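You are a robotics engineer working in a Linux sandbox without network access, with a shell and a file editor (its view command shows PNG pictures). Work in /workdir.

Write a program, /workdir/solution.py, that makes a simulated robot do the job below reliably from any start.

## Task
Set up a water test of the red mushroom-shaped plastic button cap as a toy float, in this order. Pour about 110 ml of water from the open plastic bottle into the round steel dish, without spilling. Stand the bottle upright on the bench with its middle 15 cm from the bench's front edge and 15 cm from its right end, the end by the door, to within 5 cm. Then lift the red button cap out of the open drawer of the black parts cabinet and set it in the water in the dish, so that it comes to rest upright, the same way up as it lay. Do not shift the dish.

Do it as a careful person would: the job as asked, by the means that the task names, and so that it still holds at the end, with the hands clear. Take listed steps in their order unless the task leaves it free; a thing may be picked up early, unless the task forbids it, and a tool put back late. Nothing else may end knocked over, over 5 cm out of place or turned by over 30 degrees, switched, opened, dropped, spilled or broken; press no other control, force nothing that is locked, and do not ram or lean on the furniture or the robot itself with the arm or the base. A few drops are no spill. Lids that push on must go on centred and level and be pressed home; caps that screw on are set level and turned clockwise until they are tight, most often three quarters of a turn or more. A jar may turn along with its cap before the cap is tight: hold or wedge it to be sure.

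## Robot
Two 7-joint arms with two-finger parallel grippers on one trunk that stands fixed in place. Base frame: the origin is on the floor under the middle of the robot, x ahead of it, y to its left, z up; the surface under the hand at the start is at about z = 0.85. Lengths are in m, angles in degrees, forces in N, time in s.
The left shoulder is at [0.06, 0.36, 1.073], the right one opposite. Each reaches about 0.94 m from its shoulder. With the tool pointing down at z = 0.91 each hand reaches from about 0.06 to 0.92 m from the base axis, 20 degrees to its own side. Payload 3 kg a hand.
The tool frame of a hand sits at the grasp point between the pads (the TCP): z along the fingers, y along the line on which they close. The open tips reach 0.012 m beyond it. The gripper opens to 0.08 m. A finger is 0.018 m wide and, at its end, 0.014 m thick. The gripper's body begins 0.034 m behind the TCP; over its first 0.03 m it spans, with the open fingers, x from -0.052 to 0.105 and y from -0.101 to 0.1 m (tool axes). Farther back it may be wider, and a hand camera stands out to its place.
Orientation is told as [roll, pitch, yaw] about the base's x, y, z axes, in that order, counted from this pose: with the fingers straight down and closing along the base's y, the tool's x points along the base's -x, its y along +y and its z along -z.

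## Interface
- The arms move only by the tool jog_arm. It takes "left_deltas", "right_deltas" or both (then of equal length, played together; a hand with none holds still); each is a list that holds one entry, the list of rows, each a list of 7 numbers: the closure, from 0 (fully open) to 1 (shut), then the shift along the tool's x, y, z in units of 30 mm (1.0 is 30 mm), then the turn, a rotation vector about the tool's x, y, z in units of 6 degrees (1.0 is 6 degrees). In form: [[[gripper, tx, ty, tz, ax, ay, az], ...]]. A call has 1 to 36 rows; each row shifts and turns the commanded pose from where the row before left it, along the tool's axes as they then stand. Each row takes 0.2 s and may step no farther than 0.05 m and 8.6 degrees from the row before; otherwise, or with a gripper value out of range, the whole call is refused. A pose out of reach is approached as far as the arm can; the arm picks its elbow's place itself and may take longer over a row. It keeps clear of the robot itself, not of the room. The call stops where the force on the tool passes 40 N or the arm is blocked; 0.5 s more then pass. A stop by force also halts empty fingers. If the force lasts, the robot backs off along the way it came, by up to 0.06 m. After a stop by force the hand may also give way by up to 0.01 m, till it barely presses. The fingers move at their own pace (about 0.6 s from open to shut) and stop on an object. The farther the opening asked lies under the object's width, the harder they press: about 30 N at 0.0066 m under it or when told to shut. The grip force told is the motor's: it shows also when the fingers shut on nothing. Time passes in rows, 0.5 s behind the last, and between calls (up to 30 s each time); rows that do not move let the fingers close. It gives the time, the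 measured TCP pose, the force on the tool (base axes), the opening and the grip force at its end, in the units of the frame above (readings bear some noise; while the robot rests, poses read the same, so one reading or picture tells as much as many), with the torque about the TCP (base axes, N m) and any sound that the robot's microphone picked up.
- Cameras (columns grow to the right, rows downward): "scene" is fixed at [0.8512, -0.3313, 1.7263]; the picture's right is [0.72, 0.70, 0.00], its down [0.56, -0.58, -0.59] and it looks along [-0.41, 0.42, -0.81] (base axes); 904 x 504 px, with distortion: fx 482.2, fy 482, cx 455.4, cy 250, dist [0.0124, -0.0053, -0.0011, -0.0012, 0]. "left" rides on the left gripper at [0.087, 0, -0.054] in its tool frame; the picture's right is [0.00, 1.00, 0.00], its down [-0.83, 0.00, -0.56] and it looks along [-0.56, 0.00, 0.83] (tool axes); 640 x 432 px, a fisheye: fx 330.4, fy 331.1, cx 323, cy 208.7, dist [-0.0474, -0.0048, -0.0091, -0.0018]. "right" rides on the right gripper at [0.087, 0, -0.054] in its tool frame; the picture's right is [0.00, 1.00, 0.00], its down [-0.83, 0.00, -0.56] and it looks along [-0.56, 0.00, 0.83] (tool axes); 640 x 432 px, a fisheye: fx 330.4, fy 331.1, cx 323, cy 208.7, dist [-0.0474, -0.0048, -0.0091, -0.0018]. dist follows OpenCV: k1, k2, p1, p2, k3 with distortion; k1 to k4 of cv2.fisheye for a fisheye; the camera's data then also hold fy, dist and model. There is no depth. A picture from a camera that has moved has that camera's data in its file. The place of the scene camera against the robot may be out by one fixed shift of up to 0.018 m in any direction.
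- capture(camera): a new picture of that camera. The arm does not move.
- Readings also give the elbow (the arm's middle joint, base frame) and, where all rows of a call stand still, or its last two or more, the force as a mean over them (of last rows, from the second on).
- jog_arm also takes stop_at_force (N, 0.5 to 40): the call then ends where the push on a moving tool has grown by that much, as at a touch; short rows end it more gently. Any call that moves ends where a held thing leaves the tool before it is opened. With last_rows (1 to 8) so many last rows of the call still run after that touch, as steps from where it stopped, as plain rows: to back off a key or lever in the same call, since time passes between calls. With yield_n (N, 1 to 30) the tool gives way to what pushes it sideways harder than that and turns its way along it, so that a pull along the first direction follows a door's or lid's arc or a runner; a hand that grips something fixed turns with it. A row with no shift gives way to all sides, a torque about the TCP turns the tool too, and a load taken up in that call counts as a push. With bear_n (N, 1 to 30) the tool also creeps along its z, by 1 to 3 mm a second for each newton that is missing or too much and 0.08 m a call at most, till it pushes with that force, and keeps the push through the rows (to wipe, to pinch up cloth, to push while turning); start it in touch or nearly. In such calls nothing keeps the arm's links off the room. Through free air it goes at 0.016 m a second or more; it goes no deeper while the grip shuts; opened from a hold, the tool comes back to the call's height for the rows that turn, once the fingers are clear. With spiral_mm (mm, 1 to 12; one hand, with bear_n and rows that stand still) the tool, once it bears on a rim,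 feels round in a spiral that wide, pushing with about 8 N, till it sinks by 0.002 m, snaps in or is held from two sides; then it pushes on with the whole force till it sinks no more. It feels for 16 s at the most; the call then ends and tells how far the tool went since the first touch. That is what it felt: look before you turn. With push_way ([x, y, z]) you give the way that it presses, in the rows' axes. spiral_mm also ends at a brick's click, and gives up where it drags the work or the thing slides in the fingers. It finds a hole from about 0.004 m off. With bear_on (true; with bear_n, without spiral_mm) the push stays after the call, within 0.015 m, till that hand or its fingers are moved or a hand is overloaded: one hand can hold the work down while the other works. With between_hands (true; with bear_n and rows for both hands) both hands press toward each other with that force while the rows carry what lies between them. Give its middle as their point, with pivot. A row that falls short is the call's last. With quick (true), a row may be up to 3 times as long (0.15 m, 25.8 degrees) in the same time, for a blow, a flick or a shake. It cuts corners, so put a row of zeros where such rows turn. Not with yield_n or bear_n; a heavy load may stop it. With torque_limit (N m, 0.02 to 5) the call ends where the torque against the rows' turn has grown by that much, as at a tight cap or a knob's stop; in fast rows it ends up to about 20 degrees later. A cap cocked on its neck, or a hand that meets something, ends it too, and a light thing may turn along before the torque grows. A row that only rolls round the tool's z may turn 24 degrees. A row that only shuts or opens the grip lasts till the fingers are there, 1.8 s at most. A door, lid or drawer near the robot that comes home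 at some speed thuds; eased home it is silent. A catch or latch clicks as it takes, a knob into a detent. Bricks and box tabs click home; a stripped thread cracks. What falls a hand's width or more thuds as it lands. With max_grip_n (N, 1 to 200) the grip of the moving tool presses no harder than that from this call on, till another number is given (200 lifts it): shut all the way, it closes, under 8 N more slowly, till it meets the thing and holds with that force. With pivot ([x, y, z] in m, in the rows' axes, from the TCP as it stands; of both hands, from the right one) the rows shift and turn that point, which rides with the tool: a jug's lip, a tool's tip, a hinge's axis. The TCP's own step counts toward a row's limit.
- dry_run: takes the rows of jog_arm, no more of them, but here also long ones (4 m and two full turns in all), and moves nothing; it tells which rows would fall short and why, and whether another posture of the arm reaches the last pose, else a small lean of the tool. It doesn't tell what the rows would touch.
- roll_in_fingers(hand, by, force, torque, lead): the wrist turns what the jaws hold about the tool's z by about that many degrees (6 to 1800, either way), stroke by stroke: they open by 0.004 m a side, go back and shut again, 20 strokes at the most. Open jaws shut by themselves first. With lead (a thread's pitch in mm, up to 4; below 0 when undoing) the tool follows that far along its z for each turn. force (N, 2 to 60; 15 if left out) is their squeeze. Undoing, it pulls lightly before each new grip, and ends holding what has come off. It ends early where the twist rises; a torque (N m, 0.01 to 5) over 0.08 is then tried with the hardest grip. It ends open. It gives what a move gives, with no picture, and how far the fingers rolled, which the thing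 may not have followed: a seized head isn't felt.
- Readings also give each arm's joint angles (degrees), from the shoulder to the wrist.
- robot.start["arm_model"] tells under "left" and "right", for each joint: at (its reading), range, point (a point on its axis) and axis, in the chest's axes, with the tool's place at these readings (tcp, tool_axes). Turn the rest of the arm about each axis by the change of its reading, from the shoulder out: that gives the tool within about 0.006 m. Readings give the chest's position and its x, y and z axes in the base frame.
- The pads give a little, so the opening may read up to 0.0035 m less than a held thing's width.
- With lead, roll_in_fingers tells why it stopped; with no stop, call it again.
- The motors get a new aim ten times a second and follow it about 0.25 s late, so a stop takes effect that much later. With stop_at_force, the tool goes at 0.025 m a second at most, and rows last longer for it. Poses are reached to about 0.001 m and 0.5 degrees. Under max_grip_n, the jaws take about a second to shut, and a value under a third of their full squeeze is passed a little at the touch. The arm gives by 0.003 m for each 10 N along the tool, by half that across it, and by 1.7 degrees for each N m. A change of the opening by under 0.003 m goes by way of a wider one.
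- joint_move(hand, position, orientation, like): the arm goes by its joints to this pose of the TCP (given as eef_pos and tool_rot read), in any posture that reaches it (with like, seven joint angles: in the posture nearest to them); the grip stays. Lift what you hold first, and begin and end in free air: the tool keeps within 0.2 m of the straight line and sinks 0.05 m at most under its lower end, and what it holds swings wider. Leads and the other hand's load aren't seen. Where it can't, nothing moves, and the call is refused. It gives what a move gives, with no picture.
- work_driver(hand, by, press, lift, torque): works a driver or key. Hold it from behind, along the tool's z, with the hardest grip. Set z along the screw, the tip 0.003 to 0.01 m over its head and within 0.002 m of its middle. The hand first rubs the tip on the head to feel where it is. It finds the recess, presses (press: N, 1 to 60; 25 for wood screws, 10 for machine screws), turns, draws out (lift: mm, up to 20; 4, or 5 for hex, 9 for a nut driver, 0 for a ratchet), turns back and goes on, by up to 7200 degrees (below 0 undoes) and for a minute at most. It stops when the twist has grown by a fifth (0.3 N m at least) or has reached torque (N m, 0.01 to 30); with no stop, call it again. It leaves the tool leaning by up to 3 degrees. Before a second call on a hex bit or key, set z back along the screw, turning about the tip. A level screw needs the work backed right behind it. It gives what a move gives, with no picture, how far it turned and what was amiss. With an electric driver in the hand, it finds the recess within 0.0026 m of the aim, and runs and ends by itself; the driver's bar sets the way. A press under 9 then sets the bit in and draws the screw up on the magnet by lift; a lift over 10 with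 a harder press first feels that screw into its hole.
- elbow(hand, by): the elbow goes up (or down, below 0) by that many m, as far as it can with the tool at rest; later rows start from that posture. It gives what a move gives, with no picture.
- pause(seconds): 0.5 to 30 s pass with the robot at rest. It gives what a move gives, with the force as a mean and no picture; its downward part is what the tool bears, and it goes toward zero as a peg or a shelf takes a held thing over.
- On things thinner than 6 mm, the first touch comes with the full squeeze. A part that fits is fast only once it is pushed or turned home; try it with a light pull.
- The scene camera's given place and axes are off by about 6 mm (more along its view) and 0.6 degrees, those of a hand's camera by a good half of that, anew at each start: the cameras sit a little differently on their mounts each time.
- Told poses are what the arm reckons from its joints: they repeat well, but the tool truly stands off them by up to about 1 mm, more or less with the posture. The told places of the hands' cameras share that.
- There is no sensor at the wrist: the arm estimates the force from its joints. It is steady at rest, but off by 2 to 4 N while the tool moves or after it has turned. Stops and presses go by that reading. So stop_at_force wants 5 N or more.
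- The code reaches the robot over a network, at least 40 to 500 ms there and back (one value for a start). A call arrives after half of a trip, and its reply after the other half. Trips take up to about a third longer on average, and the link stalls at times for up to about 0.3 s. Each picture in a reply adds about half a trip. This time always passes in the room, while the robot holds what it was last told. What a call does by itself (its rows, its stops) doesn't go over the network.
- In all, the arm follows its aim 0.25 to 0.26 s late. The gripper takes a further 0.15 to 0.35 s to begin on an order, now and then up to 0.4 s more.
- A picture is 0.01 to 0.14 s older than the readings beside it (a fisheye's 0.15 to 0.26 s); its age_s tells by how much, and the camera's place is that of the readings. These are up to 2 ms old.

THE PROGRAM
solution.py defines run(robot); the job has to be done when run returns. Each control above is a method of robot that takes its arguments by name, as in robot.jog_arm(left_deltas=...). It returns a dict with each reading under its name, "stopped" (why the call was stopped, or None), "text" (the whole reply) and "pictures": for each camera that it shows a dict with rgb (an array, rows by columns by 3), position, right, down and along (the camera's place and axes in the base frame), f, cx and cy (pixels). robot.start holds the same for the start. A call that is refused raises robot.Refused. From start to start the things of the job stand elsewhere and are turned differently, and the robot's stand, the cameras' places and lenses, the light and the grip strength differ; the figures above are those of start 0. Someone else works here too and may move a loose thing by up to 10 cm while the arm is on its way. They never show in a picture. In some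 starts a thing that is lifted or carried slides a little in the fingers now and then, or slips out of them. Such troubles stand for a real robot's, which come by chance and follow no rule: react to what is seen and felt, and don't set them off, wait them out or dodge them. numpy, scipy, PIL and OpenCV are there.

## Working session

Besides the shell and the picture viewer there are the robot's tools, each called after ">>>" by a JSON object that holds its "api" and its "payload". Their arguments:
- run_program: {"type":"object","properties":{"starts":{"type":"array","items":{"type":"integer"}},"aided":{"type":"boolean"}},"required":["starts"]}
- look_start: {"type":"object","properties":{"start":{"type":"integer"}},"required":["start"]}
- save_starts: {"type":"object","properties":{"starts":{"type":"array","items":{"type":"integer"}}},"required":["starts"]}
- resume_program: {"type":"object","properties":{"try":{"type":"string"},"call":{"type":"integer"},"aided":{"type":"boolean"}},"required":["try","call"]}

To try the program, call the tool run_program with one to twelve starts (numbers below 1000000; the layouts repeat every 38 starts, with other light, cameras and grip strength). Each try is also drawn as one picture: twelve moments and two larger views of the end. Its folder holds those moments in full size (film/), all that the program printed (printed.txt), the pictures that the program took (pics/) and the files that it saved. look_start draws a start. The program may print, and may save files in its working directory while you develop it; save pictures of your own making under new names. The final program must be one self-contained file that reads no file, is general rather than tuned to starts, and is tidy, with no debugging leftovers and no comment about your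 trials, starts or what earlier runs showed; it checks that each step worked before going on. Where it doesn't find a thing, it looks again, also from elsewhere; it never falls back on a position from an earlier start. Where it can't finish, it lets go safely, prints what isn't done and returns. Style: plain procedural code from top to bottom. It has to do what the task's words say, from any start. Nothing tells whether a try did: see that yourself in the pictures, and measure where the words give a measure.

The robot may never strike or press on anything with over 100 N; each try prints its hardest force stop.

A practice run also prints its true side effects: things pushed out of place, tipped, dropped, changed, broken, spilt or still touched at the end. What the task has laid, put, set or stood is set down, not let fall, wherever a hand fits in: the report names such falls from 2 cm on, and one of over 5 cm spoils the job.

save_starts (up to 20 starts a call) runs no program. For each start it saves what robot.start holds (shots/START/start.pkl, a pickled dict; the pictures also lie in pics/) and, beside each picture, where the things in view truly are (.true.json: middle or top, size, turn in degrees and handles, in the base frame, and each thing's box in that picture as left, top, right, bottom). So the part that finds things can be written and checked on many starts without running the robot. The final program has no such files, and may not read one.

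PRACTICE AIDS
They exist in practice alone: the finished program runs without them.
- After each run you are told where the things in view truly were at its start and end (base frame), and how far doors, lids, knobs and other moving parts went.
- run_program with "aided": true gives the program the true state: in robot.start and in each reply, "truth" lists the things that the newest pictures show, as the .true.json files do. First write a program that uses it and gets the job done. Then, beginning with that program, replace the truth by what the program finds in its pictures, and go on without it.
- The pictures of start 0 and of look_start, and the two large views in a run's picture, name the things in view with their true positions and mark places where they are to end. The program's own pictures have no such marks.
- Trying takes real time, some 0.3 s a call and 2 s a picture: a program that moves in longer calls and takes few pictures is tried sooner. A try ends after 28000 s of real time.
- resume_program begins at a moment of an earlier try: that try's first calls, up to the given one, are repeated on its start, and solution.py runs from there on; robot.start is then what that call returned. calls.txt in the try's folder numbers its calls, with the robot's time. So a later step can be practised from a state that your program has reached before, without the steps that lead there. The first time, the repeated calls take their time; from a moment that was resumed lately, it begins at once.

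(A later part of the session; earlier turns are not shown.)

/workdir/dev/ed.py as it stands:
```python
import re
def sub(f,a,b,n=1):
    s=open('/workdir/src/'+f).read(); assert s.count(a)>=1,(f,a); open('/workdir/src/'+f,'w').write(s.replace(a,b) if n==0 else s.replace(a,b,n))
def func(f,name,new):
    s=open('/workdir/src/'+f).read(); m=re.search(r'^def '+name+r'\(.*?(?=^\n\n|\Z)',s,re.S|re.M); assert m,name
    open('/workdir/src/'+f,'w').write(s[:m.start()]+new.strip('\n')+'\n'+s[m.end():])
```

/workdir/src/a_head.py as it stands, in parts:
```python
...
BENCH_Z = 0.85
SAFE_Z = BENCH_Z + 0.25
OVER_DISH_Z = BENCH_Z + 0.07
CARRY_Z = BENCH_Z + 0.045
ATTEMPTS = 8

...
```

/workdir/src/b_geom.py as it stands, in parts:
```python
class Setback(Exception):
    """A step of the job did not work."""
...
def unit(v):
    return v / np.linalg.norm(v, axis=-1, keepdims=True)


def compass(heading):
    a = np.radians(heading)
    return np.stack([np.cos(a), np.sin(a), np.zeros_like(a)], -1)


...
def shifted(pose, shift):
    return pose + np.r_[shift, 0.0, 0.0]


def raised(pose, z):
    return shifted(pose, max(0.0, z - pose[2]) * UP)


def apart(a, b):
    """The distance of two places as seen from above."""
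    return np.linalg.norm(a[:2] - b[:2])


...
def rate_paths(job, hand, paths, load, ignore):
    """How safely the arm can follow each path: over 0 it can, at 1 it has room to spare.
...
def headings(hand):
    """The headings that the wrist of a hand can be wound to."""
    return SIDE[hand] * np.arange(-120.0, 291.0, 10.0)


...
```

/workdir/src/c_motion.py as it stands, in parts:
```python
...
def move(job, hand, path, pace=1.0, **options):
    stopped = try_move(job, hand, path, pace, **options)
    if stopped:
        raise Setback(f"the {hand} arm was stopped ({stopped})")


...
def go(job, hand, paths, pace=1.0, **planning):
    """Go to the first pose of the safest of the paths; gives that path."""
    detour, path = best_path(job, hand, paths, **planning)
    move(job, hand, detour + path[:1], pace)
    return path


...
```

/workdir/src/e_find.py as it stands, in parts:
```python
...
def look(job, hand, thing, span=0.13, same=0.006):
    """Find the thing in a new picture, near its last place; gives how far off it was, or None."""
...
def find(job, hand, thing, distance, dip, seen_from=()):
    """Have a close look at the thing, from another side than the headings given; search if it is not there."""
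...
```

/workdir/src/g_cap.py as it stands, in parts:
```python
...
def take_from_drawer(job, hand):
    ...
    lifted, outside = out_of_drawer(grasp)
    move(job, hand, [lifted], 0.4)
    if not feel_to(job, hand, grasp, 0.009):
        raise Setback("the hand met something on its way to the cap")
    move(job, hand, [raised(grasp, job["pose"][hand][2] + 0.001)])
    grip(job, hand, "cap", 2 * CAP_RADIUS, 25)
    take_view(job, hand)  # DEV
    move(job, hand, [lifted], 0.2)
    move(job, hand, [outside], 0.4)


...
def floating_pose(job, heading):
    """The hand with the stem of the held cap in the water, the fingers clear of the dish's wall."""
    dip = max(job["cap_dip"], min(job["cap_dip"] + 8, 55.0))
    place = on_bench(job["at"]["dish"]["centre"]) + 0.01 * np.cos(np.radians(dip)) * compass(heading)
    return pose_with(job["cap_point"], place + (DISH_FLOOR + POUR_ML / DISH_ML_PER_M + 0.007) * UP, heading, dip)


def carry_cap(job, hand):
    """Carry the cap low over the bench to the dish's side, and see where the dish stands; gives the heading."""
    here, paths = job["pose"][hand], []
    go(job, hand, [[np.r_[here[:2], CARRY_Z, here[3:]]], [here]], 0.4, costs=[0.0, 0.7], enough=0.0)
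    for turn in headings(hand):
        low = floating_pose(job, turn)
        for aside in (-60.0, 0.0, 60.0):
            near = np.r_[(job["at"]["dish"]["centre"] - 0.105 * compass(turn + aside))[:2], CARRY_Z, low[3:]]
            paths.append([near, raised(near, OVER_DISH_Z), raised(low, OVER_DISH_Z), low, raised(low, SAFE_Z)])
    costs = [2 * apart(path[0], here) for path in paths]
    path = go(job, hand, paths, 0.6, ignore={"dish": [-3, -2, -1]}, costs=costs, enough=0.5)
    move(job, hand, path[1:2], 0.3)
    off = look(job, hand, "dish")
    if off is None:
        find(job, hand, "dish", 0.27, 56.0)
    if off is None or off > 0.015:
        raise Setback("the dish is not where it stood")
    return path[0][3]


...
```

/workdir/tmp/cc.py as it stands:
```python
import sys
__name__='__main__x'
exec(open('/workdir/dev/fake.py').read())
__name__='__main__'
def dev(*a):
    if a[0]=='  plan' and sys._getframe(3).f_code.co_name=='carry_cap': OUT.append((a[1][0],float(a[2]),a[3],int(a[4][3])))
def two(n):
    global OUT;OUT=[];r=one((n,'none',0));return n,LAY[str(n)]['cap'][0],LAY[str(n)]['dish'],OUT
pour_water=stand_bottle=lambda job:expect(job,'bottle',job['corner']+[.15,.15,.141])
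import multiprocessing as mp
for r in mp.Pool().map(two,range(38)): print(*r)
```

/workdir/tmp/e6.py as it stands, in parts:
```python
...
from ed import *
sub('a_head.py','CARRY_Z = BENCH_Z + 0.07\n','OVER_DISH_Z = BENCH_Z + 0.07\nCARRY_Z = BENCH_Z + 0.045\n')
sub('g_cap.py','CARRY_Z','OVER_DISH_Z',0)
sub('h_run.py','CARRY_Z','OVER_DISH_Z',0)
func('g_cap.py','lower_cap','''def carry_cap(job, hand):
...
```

```bash
cd /workdir && cat > tmp/e7.py <<'EOF'
import sys; sys.path.insert(0,'dev')
from ed import *
sub('g_cap.py','(-60.0, 0.0, 60.0)','(-70.0, 0.0, 70.0)')
sub('g_cap.py','costs = [2 * apart(path[0], here) for path in paths]','costs = [apart(path[0], here) + abs(path[0][3] - here[3]) / 300 for path in paths]')
sub('g_cap.py','costs=costs, enough=0.5)','costs=costs, enough=0.35)')
EOF
python3 tmp/e7.py && ./mk && OMP_NUM_THREADS=1 python3 tmp/cc.py
```

```text
1180 solution.py
0 0.877 [0.377, 0.228] [('l', 1.0, 0, 0), ('l', 1.0, 0, 80)]
1 0.827 [0.478, 0.315] [('r', 0.86, 0, 0), ('r', 0.73, 0, 30)]
2 0.827 [0.329, 0.126] [('l', 0.53, 0, 0), ('l', 0.6, 0, 160)]
3 0.827 [0.399, -0.052] [('l', 0.89, 0, 0), ('l', 0.98, 0, 200)]
4 0.877 [0.445, 0.373] [('l', 1.0, 0, 0), ('l', 1.0, 0, 80)]
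5 0.877 [0.415, 0.044] [('r', 0.93, 0, 0), ('r', 0.85, 0, -130)]
6 0.877 [0.356, -0.035] [('l', 1.0, 0, 0), ('l', 1.0, 0, 210)]
7 0.877 [0.39, -0.05] [('r', 1.0, 0, 0), ('r', 1.0, 0, -110)]
8 0.877 [0.395, 0.064] [('r', 0.93, 0, 0), ('r', 1.0, 0, -200)]
9 0.877 [0.373, -0.075] [('r', 0.93, 0, 0), ('r', 0.96, 0, -110)]
10 0.877 [0.418, -0.094] [('r', 0.94, 0, 0), ('r', 0.97, 0, -110)]
11 0.877 [0.45, 0.212] [('l', 1.0, 0, 0), ('l', 1.0, 0, 70)]
12 0.877 [0.34, 0.078] [('r', 1.0, 0, 0), ('r', 1.0, 0, -120)]
13 0.877 [0.457, 0.232] [('r', 1.0, 0, 0), ('r', 0.51, 0, 90)]
14 0.827 [0.318, 0.057] [('l', 0.89, 0, 0), ('l', 0.95, 0, 150)]
15 0.827 [0.453, 0.161] [('r', 0.69, 0, 0), ('r', 0.82, 0, -250)]
16 0.827 [0.472, 0.322] [('r', 0.86, 0, 0), ('r', 0.74, 0, 30)]
17 0.877 [0.355, 0.266] [('r', 1.0, 0, 0), ('r', 0.36, 0, 40)]
18 0.877 [0.456, 0.077] [('r', 1.0, 0, 0), ('r', 0.82, 0, -260)]
19 0.827 [0.352, 0.286] [('r', 0.86, 0, 0), ('r', 0.44, 0, 50)]
20 0.877 [0.428, 0.018] [('l', 1.0, 0, 0), ('l', 1.0, 0, 150)]
21 0.827 [0.475, 0.323] [('r', 0.86, 0, 0), ('r', 0.75, 0, 30)]
22 0.827 [0.401, 0.173] [('r', 0.86, 0, 0), ('r', 0.93, 0, -250)]
23 0.877 [0.381, 0.251] [('l', 1.0, 0, 0), ('l', 0.99, 0, 80)]
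24 0.877 [0.429, 0.109] [('r', 1.0, 0, 0), ('r', 0.84, 0, -260)]
25 0.877 [0.339, 0.148] [('l', 0.95, 0, 0), ('l', 0.98, 0, 130)]
26 0.877 [0.52, -0.029] [('l', 1.0, 0, 0), ('l', 0.43, 2, -10)]
27 0.877 [0.474, 0.259] [('r', 1.0, 0, 0), ('r', 0.54, 0, 40)]
28 0.877 [0.503, 0.172] [('r', 1.0, 0, 0), ('r', 0.46, 0, 80)]
29 0.877 [0.463, 0.019] [('r', 1.0, 0, 0), ('r', 0.73, 0, -120)]
30 0.927 [0.565, 0.156] [('r', 0.52, 0, 20), ('r', 0.64, 4, 20)]
31 0.827 [0.32, 0.102] [('l', 0.89, 0, 0), ('l', 0.93, 0, 120)]
32 0.877 [0.359, 0.111] [('r', 1.0, 0, 0), ('r', 0.97, 0, -220)]
33 0.877 [0.473, -0.004] [('r', 1.0, 0, 0), ('r', 0.89, 0, -120)]
34 0.777 [0.283, 0.188] [('r', 0.81, 0, 0), ('r', 0.93, 0, -180)]
35 0.827 [0.347, 0.274] [('r', 0.86, 0, 0), ('r', 0.42, 0, 50)]
36 0.827 [0.439, 0.241] [('r', 0.86, 0, 0), ('r', 0.5, 0, 40)]
37 0.877 [0.388, 0.193] [('r', 1.0, 0, 0), ('r', 1.0, 4, 20)]
```

```bash
cd /workdir && cat > tmp/e8.py <<'EOF'
import sys; sys.path.insert(0,'dev')
from ed import *
func('g_cap.py','carry_cap','''def carry_cap(job, hand):
    """Carry the cap low over the bench to the dish's side, and see where the dish stands; gives the heading."""
    here, dish = job["pose"][hand], job["at"]["dish"]["centre"]
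    if apart(here, dish) > 0.2:
        way = [np.r_[place, CARRY_Z, here[3:]] for place in (here[:2], dish[:2] + 0.15 * unit(here[:2] - dish[:2]))]
        if rate_paths(job, hand, [way], (), {})[0][0] > 0.5:
            move(job, hand, way, 0.6)
    lows = [floating_pose(job, turn) for turn in headings(hand)]
    paths = [[shifted(raised(low, OVER_DISH_Z), -0.08 * compass(low[3] + aside)), raised(low, OVER_DISH_Z),
              low, raised(low, SAFE_Z)] for low in lows for aside in (-70.0, 0.0, 70.0)]
    costs = [2 * apart(path[0], here) + abs(path[0][3] - here[3]) / 500 for path in paths]
    heading = go(job, hand, paths, 0.6, ignore={"dish": [-3, -2, -1]}, costs=costs, enough=0.35)[0][3]
    off = look(job, hand, "dish")
    if off is None:
        find(job, hand, "dish", 0.27, 56.0)
    if off is None or off > 0.015:
        raise Setback("the dish is not where it stood")
    return heading
''')
EOF
python3 tmp/e8.py && ./mk && sed -i "s/^def two/def dev_jog(job,h,p):\n    if abs(job['pose'][h][2]-CARRY_Z)<.001: OUT.append(joint_angles(job,h).round())\ndef two/" tmp/cc.py && OMP_NUM_THREADS=1 python3 tmp/cc.py
```

```text
1180 solution.py
0 0.877 [0.377, 0.228] [('l', 1.0, 0, 80)]
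1 0.827 [0.478, 0.315] [array([ 61.,  39., -13.,  96., -52.,  30., -85.]), ('r', 0.45, 0, 40)]
2 0.827 [0.329, 0.126] [('l', 0.7, 0, 90)]
3 0.827 [0.399, -0.052] [array([ 65.,  23., -28., 124., -75.,  15., -68.]), ('l', 0.93, 2, 200)]
4 0.877 [0.445, 0.373] [('l', 1.0, 0, 80)]
5 0.877 [0.415, 0.044] [array([ 87.,  32., -55., 129., -54.,   1., -83.]), ('r', 0.47, 0, -100)]
6 0.877 [0.356, -0.035] [array([ 85.,  23., -47., 130., -72.,  11., -66.]), ('l', 0.74, 2, 0)]
7 0.877 [0.39, -0.05] [('r', 1.0, 0, -110)]
8 0.877 [0.395, 0.064] [array([ 90.,  31., -55., 130., -55.,   3., -80.]), ('r', 0.47, 0, -100)]
9 0.877 [0.373, -0.075] [array([101.,  37., -73., 142., -51., -12., -84.]), ('r', 0.46, 0, -90)]
10 0.877 [0.418, -0.094] [array([ 89.,  36., -66., 136., -52., -12., -88.]), ('r', 0.46, 0, -90)]
11 0.877 [0.45, 0.212] [array([ 88.,  42., -73., 136., -62., -21., -79.]), ('l', 0.57, 0, 140)]
12 0.877 [0.34, 0.078] [array([ 87.,  23., -44., 130., -68.,  14., -67.]), ('r', 0.47, 0, -100)]
13 0.877 [0.457, 0.232] [array([ 68.,  36., -25., 106., -49.,  21., -86.]), ('r', 0.4, 0, 30)]
14 0.827 [0.318, 0.057] [array([ 72.,  11., -34., 140., -93.,  18., -53.]), ('l', 0.46, 0, 80)]
15 0.827 [0.453, 0.161] [array([ 68.,  28., -30., 118., -63.,  15., -77.]), ('r', 0.37, 0, 20)]
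16 0.827 [0.472, 0.322] [array([ 62.,  40., -12.,  95., -51.,  31., -85.]), ('r', 0.45, 0, 40)]
17 0.877 [0.355, 0.266] [array([ 78.,  32., -25., 110., -50.,  27., -78.]), ('r', 0.39, 0, 30)]
18 0.877 [0.456, 0.077] [array([ 68.,  31., -35., 117., -57.,   9., -84.]), ('r', 0.47, 0, -100)]
19 0.827 [0.352, 0.286] [array([ 71.,  31., -15., 109., -57.,  32., -74.]), ('r', 0.43, 0, 40)]
20 0.877 [0.428, 0.018] [array([ 75.,  29., -46., 125., -66.,   4., -76.]), ('l', 0.45, 0, 80)]
21 0.827 [0.475, 0.323] [array([ 61.,  40., -12.,  95., -51.,  31., -85.]), ('r', 0.45, 0, 40)]
22 0.827 [0.401, 0.173] [array([ 66.,  27., -22., 118., -65.,  21., -73.]), ('r', 1.0, 4, 0)]
23 0.877 [0.381, 0.251] [('l', 1.0, 0, 90)]
24 0.877 [0.429, 0.109] [array([ 72.,  30., -35., 119., -58.,  12., -80.]), ('r', 0.47, 0, -100)]
25 0.877 [0.339, 0.148] [array([110.,  41., -83., 152., -49., -21., -86.]), ('l', 0.22, 0, 120)]
26 0.877 [0.52, -0.029] [array([ 55.,  35., -29., 110., -52.,   8., -95.]), ('l', 0.46, 0, 90)]
27 0.877 [0.474, 0.259] [array([ 66.,  38., -22., 101., -47.,  23., -88.]), ('r', 0.43, 0, 40)]
28 0.877 [0.503, 0.172] [array([ 62.,  36., -26., 107., -50.,  15., -90.]), ('r', 0.45, 0, 70)]
29 0.877 [0.463, 0.019] [array([ 67.,  31., -39., 119., -59.,   5., -84.]), ('r', 0.46, 0, -90)]
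30 0.927 [0.565, 0.156] [array([  62.,   44.,  -32.,  110.,  -10.,  -15., -142.]), ('r', 0.45, 0, 70)]
31 0.827 [0.32, 0.102] [array([ 72.,   8., -37., 142., -99.,  17., -50.]), ('l', 0.45, 0, 70)]
32 0.877 [0.359, 0.111] [array([ 82.,  25., -39., 125., -64.,  15., -71.]), ('r', 0.47, 0, -100)]
33 0.877 [0.473, -0.004] [array([ 65.,  32., -39., 118., -58.,   4., -86.]), ('r', 0.46, 0, -90)]
34 0.777 [0.283, 0.188] [array([ 62.,  19.,  -5., 126., -72.,  33., -60.]), ('r', 0.4, 0, 40)]
35 0.827 [0.347, 0.274] [array([ 71.,  30., -15., 111., -58.,  31., -73.]), ('r', 0.4, 0, 30)]
36 0.827 [0.439, 0.241] [array([ 63.,  32., -17., 108., -58.,  25., -79.]), ('r', 0.41, 0, 30)]
37 0.877 [0.388, 0.193] [array([ 76.,  30., -30., 116., -55.,  20., -78.]), ('r', 1.0, 4, 10)]
```

```bash
cd /workdir && cat > tmp/e9.py <<'EOF'
import sys; sys.path.insert(0,'dev')
from ed import *
sub('a_head.py','OVER_DISH_Z = BENCH_Z + 0.07\nCARRY_Z = BENCH_Z + 0.045\n','CARRY_Z = BENCH_Z + 0.07\n')
func('g_cap.py','carry_cap','''def carry_cap(job, hand):
    """Carry the cap low over the bench to the dish's side, and see where the dish stands; gives the heading."""
    here, paths = job["pose"][hand], []
    for turn in headings(hand):
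        low = floating_pose(job, turn)
        over = raised(low, CARRY_Z)
        paths += [[shifted(over, -0.08 * compass(turn + aside)), over, low, raised(low, SAFE_Z)]
                  for aside in (-70.0, 0.0, 70.0)]
    costs = [apart(path[0], here) + abs(path[0][3] - here[3]) / 500 for path in paths]
    heading = go(job, hand, paths, 0.5, ignore={"dish": [-3, -2, -1]}, costs=costs, enough=0.45)[0][3]
    off = look(job, hand, "dish")
    if off is None:
        find(job, hand, "dish", 0.27, 56.0)
    if off is None or off > 0.015:
        raise Setback("the dish is not where it stood")
    return heading
''')
sub('g_cap.py','OVER_DISH_Z','CARRY_Z',0)
sub('h_run.py','OVER_DISH_Z','CARRY_Z',0)
sub('g_cap.py','move(job, hand, [outside], 0.4)','move(job, hand, [outside, np.r_[outside[:2], CARRY_Z, outside[3:]]], 0.4)')
EOF
python3 tmp/e9.py && ./mk && sed -i "s/OUT.append(joint_angles(job,h).round())/pass/" tmp/cc.py && OMP_NUM_THREADS=1 python3 tmp/cc.py | paste - -
```

```text
1177 solution.py
0 0.877 [0.377, 0.228] [('l', 1.0, 0, 80)]	1 0.827 [0.478, 0.315] [('r', 0.74, 0, 0)]
2 0.827 [0.329, 0.126] [('l', 0.62, 0, 80)]	3 0.827 [0.399, -0.052] [('l', 1.0, 0, 200)]
4 0.877 [0.445, 0.373] [('l', 1.0, 0, 80)]	5 0.877 [0.415, 0.044] [('r', 1.0, 0, -140)]
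6 0.877 [0.356, -0.035] [('l', 0.74, 0, 0)]	7 0.877 [0.39, -0.05] [('r', 1.0, 0, -110)]
8 0.877 [0.395, 0.064] [('r', 0.74, 0, -10)]	9 0.877 [0.373, -0.075] [('r', 0.98, 0, -110)]
10 0.877 [0.418, -0.094] [('r', 0.98, 0, -110)]	11 0.877 [0.45, 0.212] [('l', 1.0, 0, 80)]
12 0.877 [0.34, 0.078] [('r', 0.74, 0, 0)]	13 0.877 [0.457, 0.232] [('r', 0.74, 0, 0)]
14 0.827 [0.318, 0.057] [('l', 0.98, 0, 120)]	15 0.827 [0.453, 0.161] [('r', 0.74, 0, 0)]
16 0.827 [0.472, 0.322] [('r', 0.74, 0, 0)]	17 0.877 [0.355, 0.266] [('r', 0.74, 0, 30)]
18 0.877 [0.456, 0.077] [('r', 0.74, 0, 0)]	19 0.827 [0.352, 0.286] [('r', 0.74, 0, 30)]
20 0.877 [0.428, 0.018] [('l', 1.0, 0, 150)]	21 0.827 [0.475, 0.323] [('r', 0.74, 0, 0)]
22 0.827 [0.401, 0.173] [('r', 0.74, 0, 0)]	23 0.877 [0.381, 0.251] [('l', 1.0, 0, 90)]
24 0.877 [0.429, 0.109] [('r', 0.74, 0, 0)]	25 0.877 [0.339, 0.148] [('l', 0.98, 0, 100)]
26 0.877 [0.52, -0.029] [('l', 0.73, 0, 0)]	27 0.877 [0.474, 0.259] [('r', 0.74, 0, 0)]
28 0.877 [0.503, 0.172] [('r', 0.74, 0, 0)]	29 0.877 [0.463, 0.019] [('r', 1.0, 0, -130)]
30 0.927 [0.565, 0.156] [('r', 0.72, 0, 20)]	31 0.827 [0.32, 0.102] [('l', 0.97, 0, 100)]
32 0.877 [0.359, 0.111] [('r', 0.74, 0, 0)]	33 0.877 [0.473, -0.004] [('r', 1.0, 0, -130)]
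34 0.777 [0.283, 0.188] [('r', 0.73, 0, 30)]	35 0.827 [0.347, 0.274] [('r', 0.74, 0, 30)]
36 0.827 [0.439, 0.241] [('r', 0.74, 0, 0)]	37 0.877 [0.388, 0.193] [('r', 0.74, 0, 0)]
```

>>> {"api": "run_program", "payload": {"starts": [41,43,47,52,63,64,67,106], "aided": true}}

```text
start 41: the program ran to its end; ended at 376 s after 136 calls; force stops 0; side effects: none; picture: runs/017_start41/film.png
truly, at the start (base frame, m): distilled water bottle middle [0.662, -0.147, 0.929], turned 29.0 degrees; parts dish middle [0.399, -0.052, 0.867], turned -6.0 degrees; bench front strip top [0.36, 0.65, 0.85], turned -90.0 degrees; mushroom button cap middle [0.827, 0.021, 0.907], turned -90.0 degrees; lid middle [0.55, -0.18, 0.858], turned -90.0 degrees
truly, at the end (base frame, m): distilled water bottle middle [0.379, -0.176, 0.929], turned 69.0 degrees; parts dish middle [0.399, -0.052, 0.867], turned -6.0 degrees; mushroom button cap middle [0.398, -0.054, 0.868], turned 111.0 degrees; lid middle [0.55, -0.18, 0.858], turned -90.0 degrees
truly, parts that move: wire drawer slides from 0 (shut) to 118 (open) mm: 0 at the start, 0 to 0 on the way, 0 at the end; batteries drawer slides from 0 (shut) to 118 (open) mm: 0 at the start, 0 to 0 on the way, 0 at the end; caps drawer slides from 0 (shut) to 118 (open) mm: 0 at the start, 0 to 0 on the way, 0 at the end; servos drawer slides from 0 (shut) to 118 (open) mm: 0 at the start, 0 to 0 on the way, 0 at the end; gears drawer slides from 0 (shut) to 118 (open) mm: 0 at the start, 0 to 0 on the way, 0 at the end; bolts drawer slides from 0 (shut) to 118 (open) mm: 0 at the start, 0 to 0 on the way, 0 at the end; fifth-lowest-row fourth-from-left drawer slides from 0 (shut) to 118 (open) mm: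 0 at the start, 0 to 0 on the way, 0 at the end; fifth-lowest-row fifth-from-left drawer slides from 0 (shut) to 118 (open) mm: 0 at the start, 0 to 0 on the way, 0 at the end
Poured 112 ml.
Setback: the cap slipped out of the fingers.
Done.

start 43: the program ran to its end; ended at 232 s after 89 calls; force stops 0; side effects: none; picture: runs/017_start43/film.png
truly, at the start (base frame, m): distilled water bottle middle [0.321, -0.159, 0.929], turned 19.0 degrees; parts dish middle [0.415, 0.044, 0.867], turned -138.0 degrees; bench front strip top [0.41, 0.55, 0.85], turned -90.0 degrees; mushroom button cap middle [0.877, -0.079, 0.907], turned -90.0 degrees; lid middle [0.6, -0.28, 0.858], turned -90.0 degrees
truly, at the end (base frame, m): distilled water bottle middle [0.428, -0.277, 0.929], turned 48.0 degrees; parts dish middle [0.415, 0.044, 0.867], turned -138.0 degrees; bench front strip top [0.41, 0.55, 0.85], turned -90.0 degrees; mushroom button cap middle [0.421, 0.044, 0.867], turned -100.0 degrees; alcohol dispenser dish middle [0.6, 0.85, 0.95], slid to -0.0 (shut 0.0, open 0.007); lid middle [0.6, -0.28, 0.858], turned -90.0 degrees; jumper wire middle [0.578, 0.702, 0.852], turned -55.0 degrees; flux brush middle [0.588, 0.775, 0.866], turned -32.0 degrees; jumper wire middle [0.556, 0.578, 0.852], turned 50.0 degrees
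truly, parts that move: sweep button slides from 0 (shut) to 3 (open) mm: -0 at the start, -0 to -0 on the way, -0 at the end; servo tester switch turns from -12 (shut) to 12 (open) degrees: -12 at the start, -12 to -12 on the way, -12 at the end; servo horn turns from -92 (shut) to 92 (open) degrees: -0 at the start, -0 to -0 on the way, -0 at the end; terminals drawer slides from 0 (shut) to 118 (open) mm: 0 at the start, 0 to 0 on the way, 0 at the end; fifth-lowest-row third-from-left drawer slides from 0 (shut) to 118 (open) mm: 0 at the start, 0 to 0 on the way, 0 at the end; boards drawer slides from 0 (shut) to 118 (open) mm: 0 at the start, 0 to 0 on the way, 0 at the end; servo angle dial turns from -90 (shut) to 90 (open) degrees: -0 at the start, -0 to -0 on the way, -0 at the end; fifth-lowest-row second-from-left drawer slides from 0 (shut) to 118 (open) mm: 0 at the start, 0 to 0 on the way, 0 at the end
Poured 109 ml.
Done.

start 47: the program ran to its end; ended at 255 s after 93 calls; force stops 0; side effects: none; picture: runs/017_start47/film.png
truly, at the start (base frame, m): distilled water bottle middle [0.745, -0.093, 0.929], turned 86.0 degrees; parts dish middle [0.373, -0.075, 0.867], turned 111.0 degrees; bench front strip top [0.41, 0.55, 0.85], turned -90.0 degrees; mushroom button cap middle [0.877, -0.079, 0.907], turned -90.0 degrees; lid middle [0.6, -0.28, 0.858], turned -90.0 degrees; sweep button middle [0.587, 0.458, 0.883], slid to -0.0 (shut 0.0, open 0.003); battery pack middle [0.641, 0.462, 0.896], turned -90.0 degrees; servo tester switch middle [0.587, 0.494, 0.882], turned to -12.0 degrees (shut -12.0, open 12.0); servo horn middle [0.649, 0.528, 0.921], turned to -0.0 degrees (shut -92.0, open 92.0); servo tester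 middle [0.615, 0.5, 0.884], turned -90.0 degrees
truly, at the end (base frame, m): distilled water bottle middle [0.429, -0.276, 0.929], turned 75.0 degrees; parts dish middle [0.373, -0.075, 0.867], turned 111.0 degrees; bench front strip top [0.41, 0.55, 0.85], turned -90.0 degrees; mushroom button cap middle [0.369, -0.083, 0.868], turned 153.0 degrees; lid middle [0.6, -0.28, 0.858], turned -90.0 degrees; alcohol dispenser dish middle [0.6, 0.85, 0.95], slid to -0.0 (shut 0.0, open 0.007); flux brush middle [0.588, 0.775, 0.866], turned -32.0 degrees
truly, parts that move: sweep button slides from 0 (shut) to 3 (open) mm: -0 at the start, -0 to -0 on the way, -0 at the end; servo tester switch turns from -12 (shut) to 12 (open) degrees: -12 at the start, -12 to -12 on the way, -12 at the end; servo horn turns from -92 (shut) to 92 (open) degrees: -0 at the start, -0 to -0 on the way, -0 at the end; gears drawer slides from 0 (shut) to 118 (open) mm: 0 at the start, 0 to 0 on the way, 0 at the end; wire drawer slides from 0 (shut) to 118 (open) mm: 0 at the start, 0 to 0 on the way, 0 at the end; terminals drawer slides from 0 (shut) to 118 (open) mm: 0 at the start, 0 to 0 on the way, 0 at the end; fifth-lowest-row third-from-left drawer slides from 0 (shut) to 118 (open) mm: 0 at the start, 0 to 0 on the way, 0 at the end; caps drawer slides from 0 (shut) to 118 (open) mm: 0 at the start, 0 to 0 on the way, 0 at the end
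Poured 118 ml.
Done.

start 52: the program ran to its end; ended at 250 s after 98 calls; force stops 0; side effects: none; picture: runs/017_start52/film.png
truly, at the start (base frame, m): distilled water bottle middle [0.401, -0.232, 0.929], turned 98.0 degrees; parts dish middle [0.318, 0.057, 0.867], turned 137.0 degrees; bench front strip top [0.36, 0.65, 0.85], turned -90.0 degrees; mushroom button cap middle [0.827, 0.021, 0.907], turned -90.0 degrees; lid middle [0.55, -0.18, 0.858], turned -90.0 degrees
truly, at the end (base frame, m): distilled water bottle middle [0.375, -0.178, 0.929], turned 67.0 degrees; parts dish middle [0.318, 0.057, 0.867], turned 137.0 degrees; bench front strip top [0.36, 0.65, 0.85], turned -90.0 degrees; mushroom button cap middle [0.314, 0.063, 0.867], turned 30.0 degrees; lid middle [0.55, -0.18, 0.858], turned -90.0 degrees
truly, parts that move: wire drawer slides from 0 (shut) to 118 (open) mm: 0 at the start, 0 to 0 on the way, 0 at the end; batteries drawer slides from 0 (shut) to 118 (open) mm: 0 at the start, 0 to 0 on the way, 0 at the end; caps drawer slides from 0 (shut) to 118 (open) mm: 0 at the start, 0 to 0 on the way, 0 at the end; servos drawer slides from 0 (shut) to 118 (open) mm: 0 at the start, 0 to 0 on the way, 0 at the end; gears drawer slides from 0 (shut) to 118 (open) mm: 0 at the start, 0 to 0 on the way, 0 at the end; bolts drawer slides from 0 (shut) to 118 (open) mm: 0 at the start, 0 to 0 on the way, 0 at the end; fifth-lowest-row fourth-from-left drawer slides from 0 (shut) to 118 (open) mm: 0 at the start, 0 to 0 on the way, 0 at the end; fifth-lowest-row fifth-from-left drawer slides from 0 (shut) to 118 (open) mm: 0 at the start, 0 to 0 on the way, 0 at the end
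Poured 112 ml.
Done.

start 63: the program ran to its end; ended at 264 s after 98 calls; force stops 0; side effects: none; picture: runs/017_start63/film.png
truly, at the start (base frame, m): distilled water bottle middle [0.673, 0.116, 0.929], turned 87.0 degrees; parts dish middle [0.339, 0.148, 0.867], turned -63.0 degrees; bench front strip top [0.41, 0.7, 0.85], turned -90.0 degrees; mushroom button cap middle [0.877, 0.071, 0.907], turned -90.0 degrees; lid middle [0.6, -0.13, 0.858], turned -90.0 degrees; relay middle [0.96, 0.03, 1.11], turned -90.0 degrees; sweep button middle [0.587, 0.608, 0.883], slid to -0.0 (shut 0.0, open 0.003); battery pack middle [0.641, 0.612, 0.896], turned -90.0 degrees
truly, at the end (base frame, m): distilled water bottle middle [0.424, -0.124, 0.929], turned 76.0 degrees; parts dish middle [0.339, 0.148, 0.867], turned -63.0 degrees; bench front strip top [0.41, 0.7, 0.85], turned -90.0 degrees; mushroom button cap middle [0.34, 0.155, 0.867], turned 0.0 degrees
truly, parts that move: sweep button slides from 0 (shut) to 3 (open) mm: -0 at the start, -0 to -0 on the way, -0 at the end; fifth-lowest-row fifth-from-left drawer slides from 0 (shut) to 118 (open) mm: 0 at the start, 0 to 0 on the way, 0 at the end; fifth-lowest-row sixth-from-left drawer slides from 0 (shut) to 118 (open) mm: 0 at the start, 0 to 0 on the way, 0 at the end; nuts drawer slides from 0 (shut) to 118 (open) mm: 0 at the start, 0 to 0 on the way, 0 at the end; servo angle dial turns from -90 (shut) to 90 (open) degrees: -0 at the start, -0 to -0 on the way, -0 at the end; servo tester switch turns from -12 (shut) to 12 (open) degrees: -12 at the start, -12 to -12 on the way, -12 at the end; servo horn turns from -92 (shut) to 92 (open) degrees: -0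 at the start, -0 to -0 on the way, -0 at the end; bottom-row far-right drawer slides from 0 (shut) to 118 (open) mm: 115 at the start, 115 to 115 on the way, 115 at the end
Poured 112 ml.
Done.

start 64: the program ran to its end; ended at 436 s after 159 calls; force stops 0; side effects: none; picture: runs/017_start64/film.png
truly, at the start (base frame, m): distilled water bottle middle [0.732, 0.006, 0.929], turned -126.0 degrees; parts dish middle [0.52, -0.029, 0.867], turned 44.0 degrees; bench front strip top [0.41, 0.65, 0.85], turned -90.0 degrees; mushroom button cap middle [0.877, 0.021, 0.907], turned -90.0 degrees; lid middle [0.6, -0.18, 0.858], turned -90.0 degrees; project box middle [0.877, 0.021, 0.886], turned -90.0 degrees
truly, at the end (base frame, m): distilled water bottle middle [0.429, -0.171, 0.929], turned -126.0 degrees; parts dish middle [0.52, -0.029, 0.867], turned 44.0 degrees; bench front strip top [0.41, 0.65, 0.85], turned -90.0 degrees; mushroom button cap middle [0.755, 0.04, 0.859], turned -110.0 degrees; project box middle [0.874, 0.021, 0.886], turned -90.0 degrees; bottom-row far-right drawer middle [0.901, 0.021, 0.889], slid to 0.1177 (shut 0.0, open 0.118); narrow perfboard middle [0.98, 0.035, 0.962], turned -90.0 degrees; small perfboard middle [0.981, -0.004, 0.957], turned -89.0 degrees; small motor middle [0.932, 0.007, 0.881], turned -10.0 degrees; fourth-lowest-row seventh-from-left drawer middle [1.019, 0.051, 1.067], slid to 0.0 (shut 0.0, open 0.118); fifth-lowest-row far-right drawer middle [1.015, -0.009, 1.112], slid to 0.004 (shut 0.0, open 0.118); fifth-lowest-row seventh-from-left drawer middle [1.019, 0.051, 1.112], slid to 0.0 (shut 0.0, open 0.118); third-lowest-row far-right drawer middle [1.018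, 0.021, 1.011], slid to 0.0 (shut 0.0, open 0.118); nuts drawer middle [1.019, 0.051, 1.157], slid to 0.0 (shut 0.0, open 0.118); motors drawer middle [1.019, -0.009, 1.157], slid to 0.0 (shut 0.0, open 0.118); bolts drawer middle [1.019, 0.111, 1.157], slid to 0.0 (shut 0.0, open 0.118)
truly, parts that move: batteries drawer slides from 0 (shut) to 118 (open) mm: 0 at the start, 0 to 0 on the way, 0 at the end; fifth-lowest-row fifth-from-left drawer slides from 0 (shut) to 118 (open) mm: 0 at the start, 0 to 0 on the way, 0 at the end; fifth-lowest-row fourth-from-left drawer slides from 0 (shut) to 118 (open) mm: 0 at the start, 0 to 0 on the way, 0 at the end; bolts drawer slides from 0 (shut) to 118 (open) mm: 0 at the start, 0 to 0 on the way, 0 at the end; servo angle dial turns from -90 (shut) to 90 (open) degrees: -0 at the start, -0 to -0 on the way, -0 at the end; servo tester switch turns from -12 (shut) to 12 (open) degrees: -12 at the start, -12 to -12 on the way, -12 at the end; bottom-row far-right drawer slides from 0 (shut) to 118 (open) mm: 115 at the start, 115 to 117.7 on the way, 117.7 at the end; fifth-lowest-row seventh-from-left drawer slides from 0 (shut) to 118 (open) mm: 0 at the start, 0 to 0 on the way, 0 at the end
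Setback: the bottle slipped out of the fingers.
Poured 110 ml.
Setback: the cap slipped out of the fingers.
Setback: the hand met something on its way to the cap.
Setback: the right arm was stopped (the arm fell short).
Setback: the right arm was stopped (the arm fell short).
Setback: the right arm was stopped (the arm fell short).
Setback: the right arm was stopped (the arm fell short).
Setback: the right arm was stopped (the arm fell short).
Setback: the right arm was stopped (the arm fell short).
Not done: floating the cap.

start 67: the program ran to its end; ended at 441 s after 180 calls; force stops 0; side effects: none; picture: runs/017_start67/film.png
truly, at the start (base frame, m): distilled water bottle middle [0.596, -0.006, 0.929], turned -105.0 degrees; parts dish middle [0.463, 0.019, 0.867], turned -113.0 degrees; bench front strip top [0.41, 0.6, 0.85], turned -90.0 degrees; mushroom button cap middle [0.877, -0.029, 0.907], turned -90.0 degrees; lid middle [0.6, -0.23, 0.858], turned -90.0 degrees; sweep button middle [0.587, 0.508, 0.883], slid to -0.0 (shut 0.0, open 0.003); battery pack middle [0.641, 0.512, 0.896], turned -90.0 degrees; servo tester switch middle [0.587, 0.544, 0.882], turned to -12.0 degrees (shut -12.0, open 12.0)
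truly, at the end (base frame, m): distilled water bottle middle [0.425, -0.224, 0.929], turned -106.0 degrees; parts dish middle [0.463, 0.019, 0.867], turned -113.0 degrees; bench front strip top [0.41, 0.6, 0.85], turned -90.0 degrees; mushroom button cap middle [0.748, -0.019, 0.859], turned -81.0 degrees; relay middle [0.96, -0.07, 1.11], turned -90.0 degrees; battery box middle [0.974, -0.021, 1.013], turned -91.0 degrees; angle bracket middle [0.979, 0.059, 1.063], turned -108.0 degrees; project box middle [0.874, -0.034, 0.886], turned -90.0 degrees; bottom-row far-right drawer middle [0.9, -0.029, 0.889], slid to 0.118 (shut 0.0, open 0.118); breadboard middle [0.969, 0.12, 1.068], turned -90.0 degrees; long socket strip middle [0.971, 0.088, 1.005], turned -99.0 degrees; narrow perfboard middle [0.98, -0.015, 0.962], turned -90.0 degrees; fifth-lowest-row far-right drawer middle [1.014, -0.059, 1.112], slid to 0.004 (shut 0.0, open 0.118); breadboard middle [1.0, -0.029, 1.195], turned -96.0 degrees; fifth-lowest-row seventh-from-left drawer middle [1.018, 0.001, 1.112], slid to 0.0 (shut 0.0, open 0.118); fourth-lowest-row seventh-from-left drawer middle [1.018, 0.001, 1.067], slid to 0.0 (shut 0.0, open 0.118)
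truly, parts that move: sweep button slides from 0 (shut) to 3 (open) mm: -0 at the start, -0 to -0 on the way, -0 at the end; servo tester switch turns from -12 (shut) to 12 (open) degrees: -12 at the start, -12 to -12 on the way, -12 at the end; caps drawer slides from 0 (shut) to 118 (open) mm: 0 at the start, 0 to 0 on the way, 0 at the end; fifth-lowest-row fourth-from-left drawer slides from 0 (shut) to 118 (open) mm: 0 at the start, 0 to 0 on the way, 0 at the end; fifth-lowest-row third-from-left drawer slides from 0 (shut) to 118 (open) mm: 0 at the start, 0 to 0 on the way, 0 at the end; servos drawer slides from 0 (shut) to 118 (open) mm: 0 at the start, 0 to 0 on the way, 0 at the end; alcohol dispenser dish slides from 0 (shut) to 7 (open) mm: -0 at the start, -0 to -0 on the way, -0 at the end; servo angle dial turns from -90 (shut) to 90 (open) degrees: -0 at the start, -0 to -0 on the way, -0 at the end
Poured 115 ml.
Setback: the cap slipped out of the fingers.
Setback: the hand met something on its way to the cap.
Setback: the right arm was stopped (the arm fell short).
Setback: the hand met something on its way to the cap.
Setback: the hand met something on its way to the cap.
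Setback: the hand met something on its way to the cap.
Setback: the hand met something on its way to the cap.
Setback: the right arm was stopped (the arm fell short).
Not done: floating the cap.

start 106: the program ran to its end; ended at 243 s after 88 calls; force stops 0; side effects: none; picture: runs/017_start106/film.png
truly, at the start (base frame, m): distilled water bottle middle [0.437, -0.218, 0.929], turned 145.0 degrees; parts dish middle [0.565, 0.156, 0.867], turned -62.0 degrees; bench front strip top [0.46, 0.6, 0.85], turned -90.0 degrees; mushroom button cap middle [0.927, -0.029, 0.907], turned -90.0 degrees; lid middle [0.65, -0.23, 0.858], turned -90.0 degrees; wire drawer middle [1.068, 0.209, 1.2], slid to 0.0 (shut 0.0, open 0.118); fifth-lowest-row fourth-from-left drawer middle [1.069, 0.18, 1.112], slid to 0.0 (shut 0.0, open 0.118); battery pack middle [0.691, 0.512, 0.896], turned -90.0 degrees; fifth-lowest-row third-from-left drawer middle [1.069, 0.239, 1.112], slid to 0.0 (shut 0.0, open 0.118); servos drawer middle [1.069, 0.12, 1.157], slid to 0.0 (shut 0.0, open 0.118); sweep button middle [0.637, 0.508, 0.883], slid to -0.0 (shut 0.0, open 0.003); fifth-lowest-row fifth-from-left drawer middle [1.069, 0.12, 1.112], slid to 0.0 (shut 0.0, open 0.118); fourth-lowest-row fourth-from-left drawer middle [1.069, 0.18, 1.067], slid to 0.0 (shut 0.0, open 0.118); fourth-lowest-row third-from-left drawer middle [1.069, 0.239, 1.067], slid to 0.0 (shut 0.0, open 0.118); fifth-lowest-row second-from-left drawer middle [1.069, 0.299, 1.112], slid to 0.0 (shut 0.0, open 0.118); batteries drawer middle [1.068, 0.09, 1.2], slid to 0.0 (shut 0.0, open 0.118)
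truly, at the end (base frame, m): distilled water bottle middle [0.477, -0.221, 0.929], turned -145.0 degrees; parts dish middle [0.565, 0.156, 0.867], turned -62.0 degrees; bench front strip top [0.46, 0.6, 0.85], turned -90.0 degrees; mushroom button cap middle [0.571, 0.161, 0.868], turned -90.0 degrees; sweep button middle [0.637, 0.508, 0.883], slid to -0.0 (shut 0.0, open 0.003); battery pack middle [0.691, 0.512, 0.896], turned -90.0 degrees; servo tester switch middle [0.637, 0.544, 0.882], turned to -12.0 degrees (shut -12.0, open 12.0)
truly, parts that move: wire drawer slides from 0 (shut) to 118 (open) mm: 0 at the start, 0 to 0 on the way, 0 at the end; fifth-lowest-row fourth-from-left drawer slides from 0 (shut) to 118 (open) mm: 0 at the start, 0 to 0 on the way, 0 at the end; fifth-lowest-row third-from-left drawer slides from 0 (shut) to 118 (open) mm: 0 at the start, 0 to 0 on the way, 0 at the end; servos drawer slides from 0 (shut) to 118 (open) mm: 0 at the start, 0 to 0 on the way, 0 at the end; sweep button slides from 0 (shut) to 3 (open) mm: -0 at the start, -0 to -0 on the way, -0 at the end; fifth-lowest-row fifth-from-left drawer slides from 0 (shut) to 118 (open) mm: 0 at the start, 0 to 0 on the way, 0 at the end; fourth-lowest-row fourth-from-left drawer slides from 0 (shut) to 118 (open) mm: 0 at the start, 0 to 0 on the way, 0 at the end; fourth-lowest-row third-from-left drawer slides from 0 (shut) to 118 (open) mm: 0 at the start, 0 to 0 on the way, 0 at the end
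Poured 114 ml.
Done.
```

```bash
cd /workdir && ./dm runs/017*; ./wl runs/017*; for r in runs/017*; do ./lg $r | grep -A3 "look<carry_cap" | cut -c1-110; done
```

```text
runs/017_start106 1.7 ey<find_things [0.565, 0.156, 0.867, 0]
runs/017_start41 1.6 ey<find_things [0.399, -0.052, 0.867, 0]
runs/017_start43 2.5 ey<find_things [0.415, 0.044, 0.867, 0]
runs/017_start47 1.7 ey<find_things [0.373, -0.075, 0.867, 0]
runs/017_start52 1.4 ey<find_things [0.318, 0.057, 0.867, 0]
runs/017_start63 1.6 ey<find_things [0.339, 0.148, 0.867, 0]
runs/017_start64 1.6 ey<find_things [0.52, -0.029, 0.867, 0]
runs/017_start67 1.4 ey<find_things [0.463, 0.019, 0.867, 0]
017_start106: r[1.6 1.6 59.4|0.3] W 198.0 0.74 0.22 r[3. 1.3 57.5|0.7] T87.2(87.2) r[2.1 1.3 58.3|0.3] W 131.0 0.57 0.36 r[3.2 1.9 57.5|0.4] T91.2(91.0) r[2.3 1.2 58.3|0.2] W 84.5 0.64 0.34 r[1.4 1.2 58.8|-0.5] 
017_start41: r[2. 0. 59.8|0.0] W 199.5 0.68 0.31 r[3.5 -0.1 60. |0.4] T87.0(86.9) r[3.9 -0.2 59. |0.8] W 128.0 0.8 0.43 r[3.5 0. 60.7|-0.2] T90.2(90.1) r[4. -0.3 59.1|0.0] W 87.5 0.86 0.41 r[3.5 -0.8 59.4|-0.2] SETBACK the cap slipped out of the fingers 
017_start43: r[2.6 0. 59.2|0.0] W 201.0 0.72 0.3 r[3.2 0.1 59.9|0.1] T86.9(86.6) r[3.5 0.3 59.3|0.1] W 131.0 0.75 0.37 r[3.8 -0. 59.7|-0.1] T90.6(90.3) r[3.9 0.5 58.9|0.1] W 92.0 0.59 0.35 r[2. -0.2 59.9|-0.7] 
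017_start47: r[0.3 -0.3 60.1|0.8] W 199.5 0.55 0.21 r[8.3 0.3 52.6|4.3] T87.0(86.6) r[7.9 0.2 53.1|1.8] r[7.6 0.2 53.2|0.2] W 138.5 0.54 0.27 r[8.2 0.1 52.5|-0.1] T90.4(90.3) r[7.6 -0.1 52.8|-0.2] W 81.5 0.67 0.41 r[7.3 -0.4 48.5|-0.9] 
017_start52: r[2.6 -0.1 61.3|0.7] W 199.5 0.83 0.24 r[2.6 0.5 62.1|-0.1] T87.0(87.2) r[2.7 0.1 61.4|0.2] W 116.0 0.78 0.38 r[2.5 0.6 61.8|-0.2] T89.9(89.7) r[3.1 0.2 61. |0.2] W 87.5 0.72 0.47 r[2.8 0.4 61.1|-0.4] 
017_start63: r[0.7 0.2 60. |0.3] W 199.5 0.54 0.19 r[2.1 0. 60.8|0.2] T87.0(87.0) r[2.2 -0. 60. |0.2] W 129.5 0.65 0.27 r[1.6 -0.3 60.9|-0.1] T90.8(90.5) r[2.3 -0.4 60.6|0.1] W 87.5 0.6 0.32 r[1.6 0.5 60.6|0.1] 
017_start64: r[-1. 2.2 21.5|0.3] W 219.0 0.47 0.37 SETBACK the bottle slipped out of the fingers r[1.4 -1.4 60.4|0.4] W 199.5 0.44 0.22 r[1.4 -1.3 60.2|0.2] W 199.5 0.44 0.22 r[2.9 -1. 59.6|-0.0] T85.6(85.7) r[2.6 -0.8 59.7|-0.0] W 129.65 0.82 0.43 r[3.1 -0.8 59.7|0.1] T87.9(88.0) r[2.7 -1.1 60. |0.2] W 108.5 0.83 0.43 r[2.3 -0.4 60.1|-0.2] SETBACK the cap slipped out of the fingers SETBACK the hand met something on its way to the cap SETBACK the right arm was stopped (the arm fell short) SETBACK the right arm was stopped (the arm fell short) SETBACK the right arm was stopped (the arm fell short) SETBACK the right arm was stopped (the arm fell short) SETBACK the right arm was stopped (the arm fell short) SETBACK the right arm was stopped (the arm fell short) 
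017_start67: r[2.4 2.5 59.4|0.1] W 199.5 0.53 0.29 r[2.6 1.9 56.5|-0.9] T87.0(86.8) r[3. 1.9 55.5|-0.4] W 119.0 0.89 0.41 r[2.4 2.1 56.2|0.0] T90.3(90.5) r[2.4 1.9 55.5|2.9] r[2.7 2. 55.6|0.0] W 102.5 0.81 0.39 r[3. 2. 52.4|0.0] T90.3(90.5) r[2.5 1.8 52. |-0.4] W 84.5 0.84 0.38 r[2.8 1.9 52.4|0.4] SETBACK the cap slipped out of the fingers SETBACK the hand met something on its way to the cap SETBACK the right arm was stopped (the arm fell short) SETBACK the hand met something on its way to the cap SETBACK the hand met something on its way to the cap SETBACK the hand met something on its way to the cap SETBACK the hand met something on its way to the cap SETBACK the right arm was stopped (the arm fell short) 
PIC23 r look<carry_cap {b: [-1,2,0],d: [-1,3,-1],c: [356,-107,-3,8]}
 spot dish 0.51 ((0.66),([0.5627,0.1571,0.8844]))
 spot dish 0.61 ((0.8),([0.5629,0.1593,0.882 ]))
 look dish [0.5638 0.1586 0.8834] off 0.0008 mount [0. -0.3 -3.7 0. -0.1 -0.2]
PIC30 l look<carry_cap {b: [1,0,0],d: [0,-1,-1],c: [193,62,-59,7]}
 spot dish 0.61 ((0.77),([0.3986,-0.0519,0.8865]))
 spot dish 0.78 ((0.77),([0.3986,-0.0519,0.8865]))
 look dish [0.3989 -0.0525 0.8839] off 0.0019 mount [-0.5 1.5 2.9 0. 0.1 0.3]
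PIC23 r look<carry_cap {b: [-1,2,0],d: [1,2,-1],c: [495,-55,-10,6]}
 spot dish 0.68 ((0.71),([0.4151,0.0454,0.8846]))
 spot dish 0.68 ((0.71),([0.4151,0.0454,0.8846]))
 look dish [0.4158 0.0456 0.8842] off 0.0008 mount [2. 1.3 -10. 0.1 -0.1 0.1]
PIC24 r look<carry_cap {b: [-2,1,0],d: [-2,0,0],c: [479,-72,-11,5]}
 spot dish 0.81 ((0.86),([0.3724,-0.0733,0.8865]))
 spot dish 0.88 ((0.84),([0.3724,-0.0733,0.8865]))
 look dish [0.3717 -0.0744 0.8844] off 0.0012 mount [0.6 -2.9 5.1 -0.1 0.1 0. ]
PIC26 l look<carry_cap {b: [-1,-1,0],d: [0,-1,-1],c: [471,27,-8,5]}
 spot dish 0.93 ((0.88),([0.3186,0.0567,0.8839]))
 spot dish 0.96 ((0.87),([0.3186,0.0567,0.8839]))
 look dish [0.3178 0.0562 0.8839] off 0.0012 mount [2.3 -1. 10.3 0.3 -0.1 -0.3]
PIC26 l look<carry_cap {b: [0,1,0],d: [1,2,0],c: [536,-6,-5,5]}
 spot dish 0.77 ((0.91),([0.3407,0.1481,0.8841]))
 spot dish 0.91 ((0.92),([0.3407,0.1482,0.8841]))
 look dish [0.3401 0.1494 0.8845] off 0.0016 mount [-1. 1.5 -0.7 -0.3 0.2 0.2]
```

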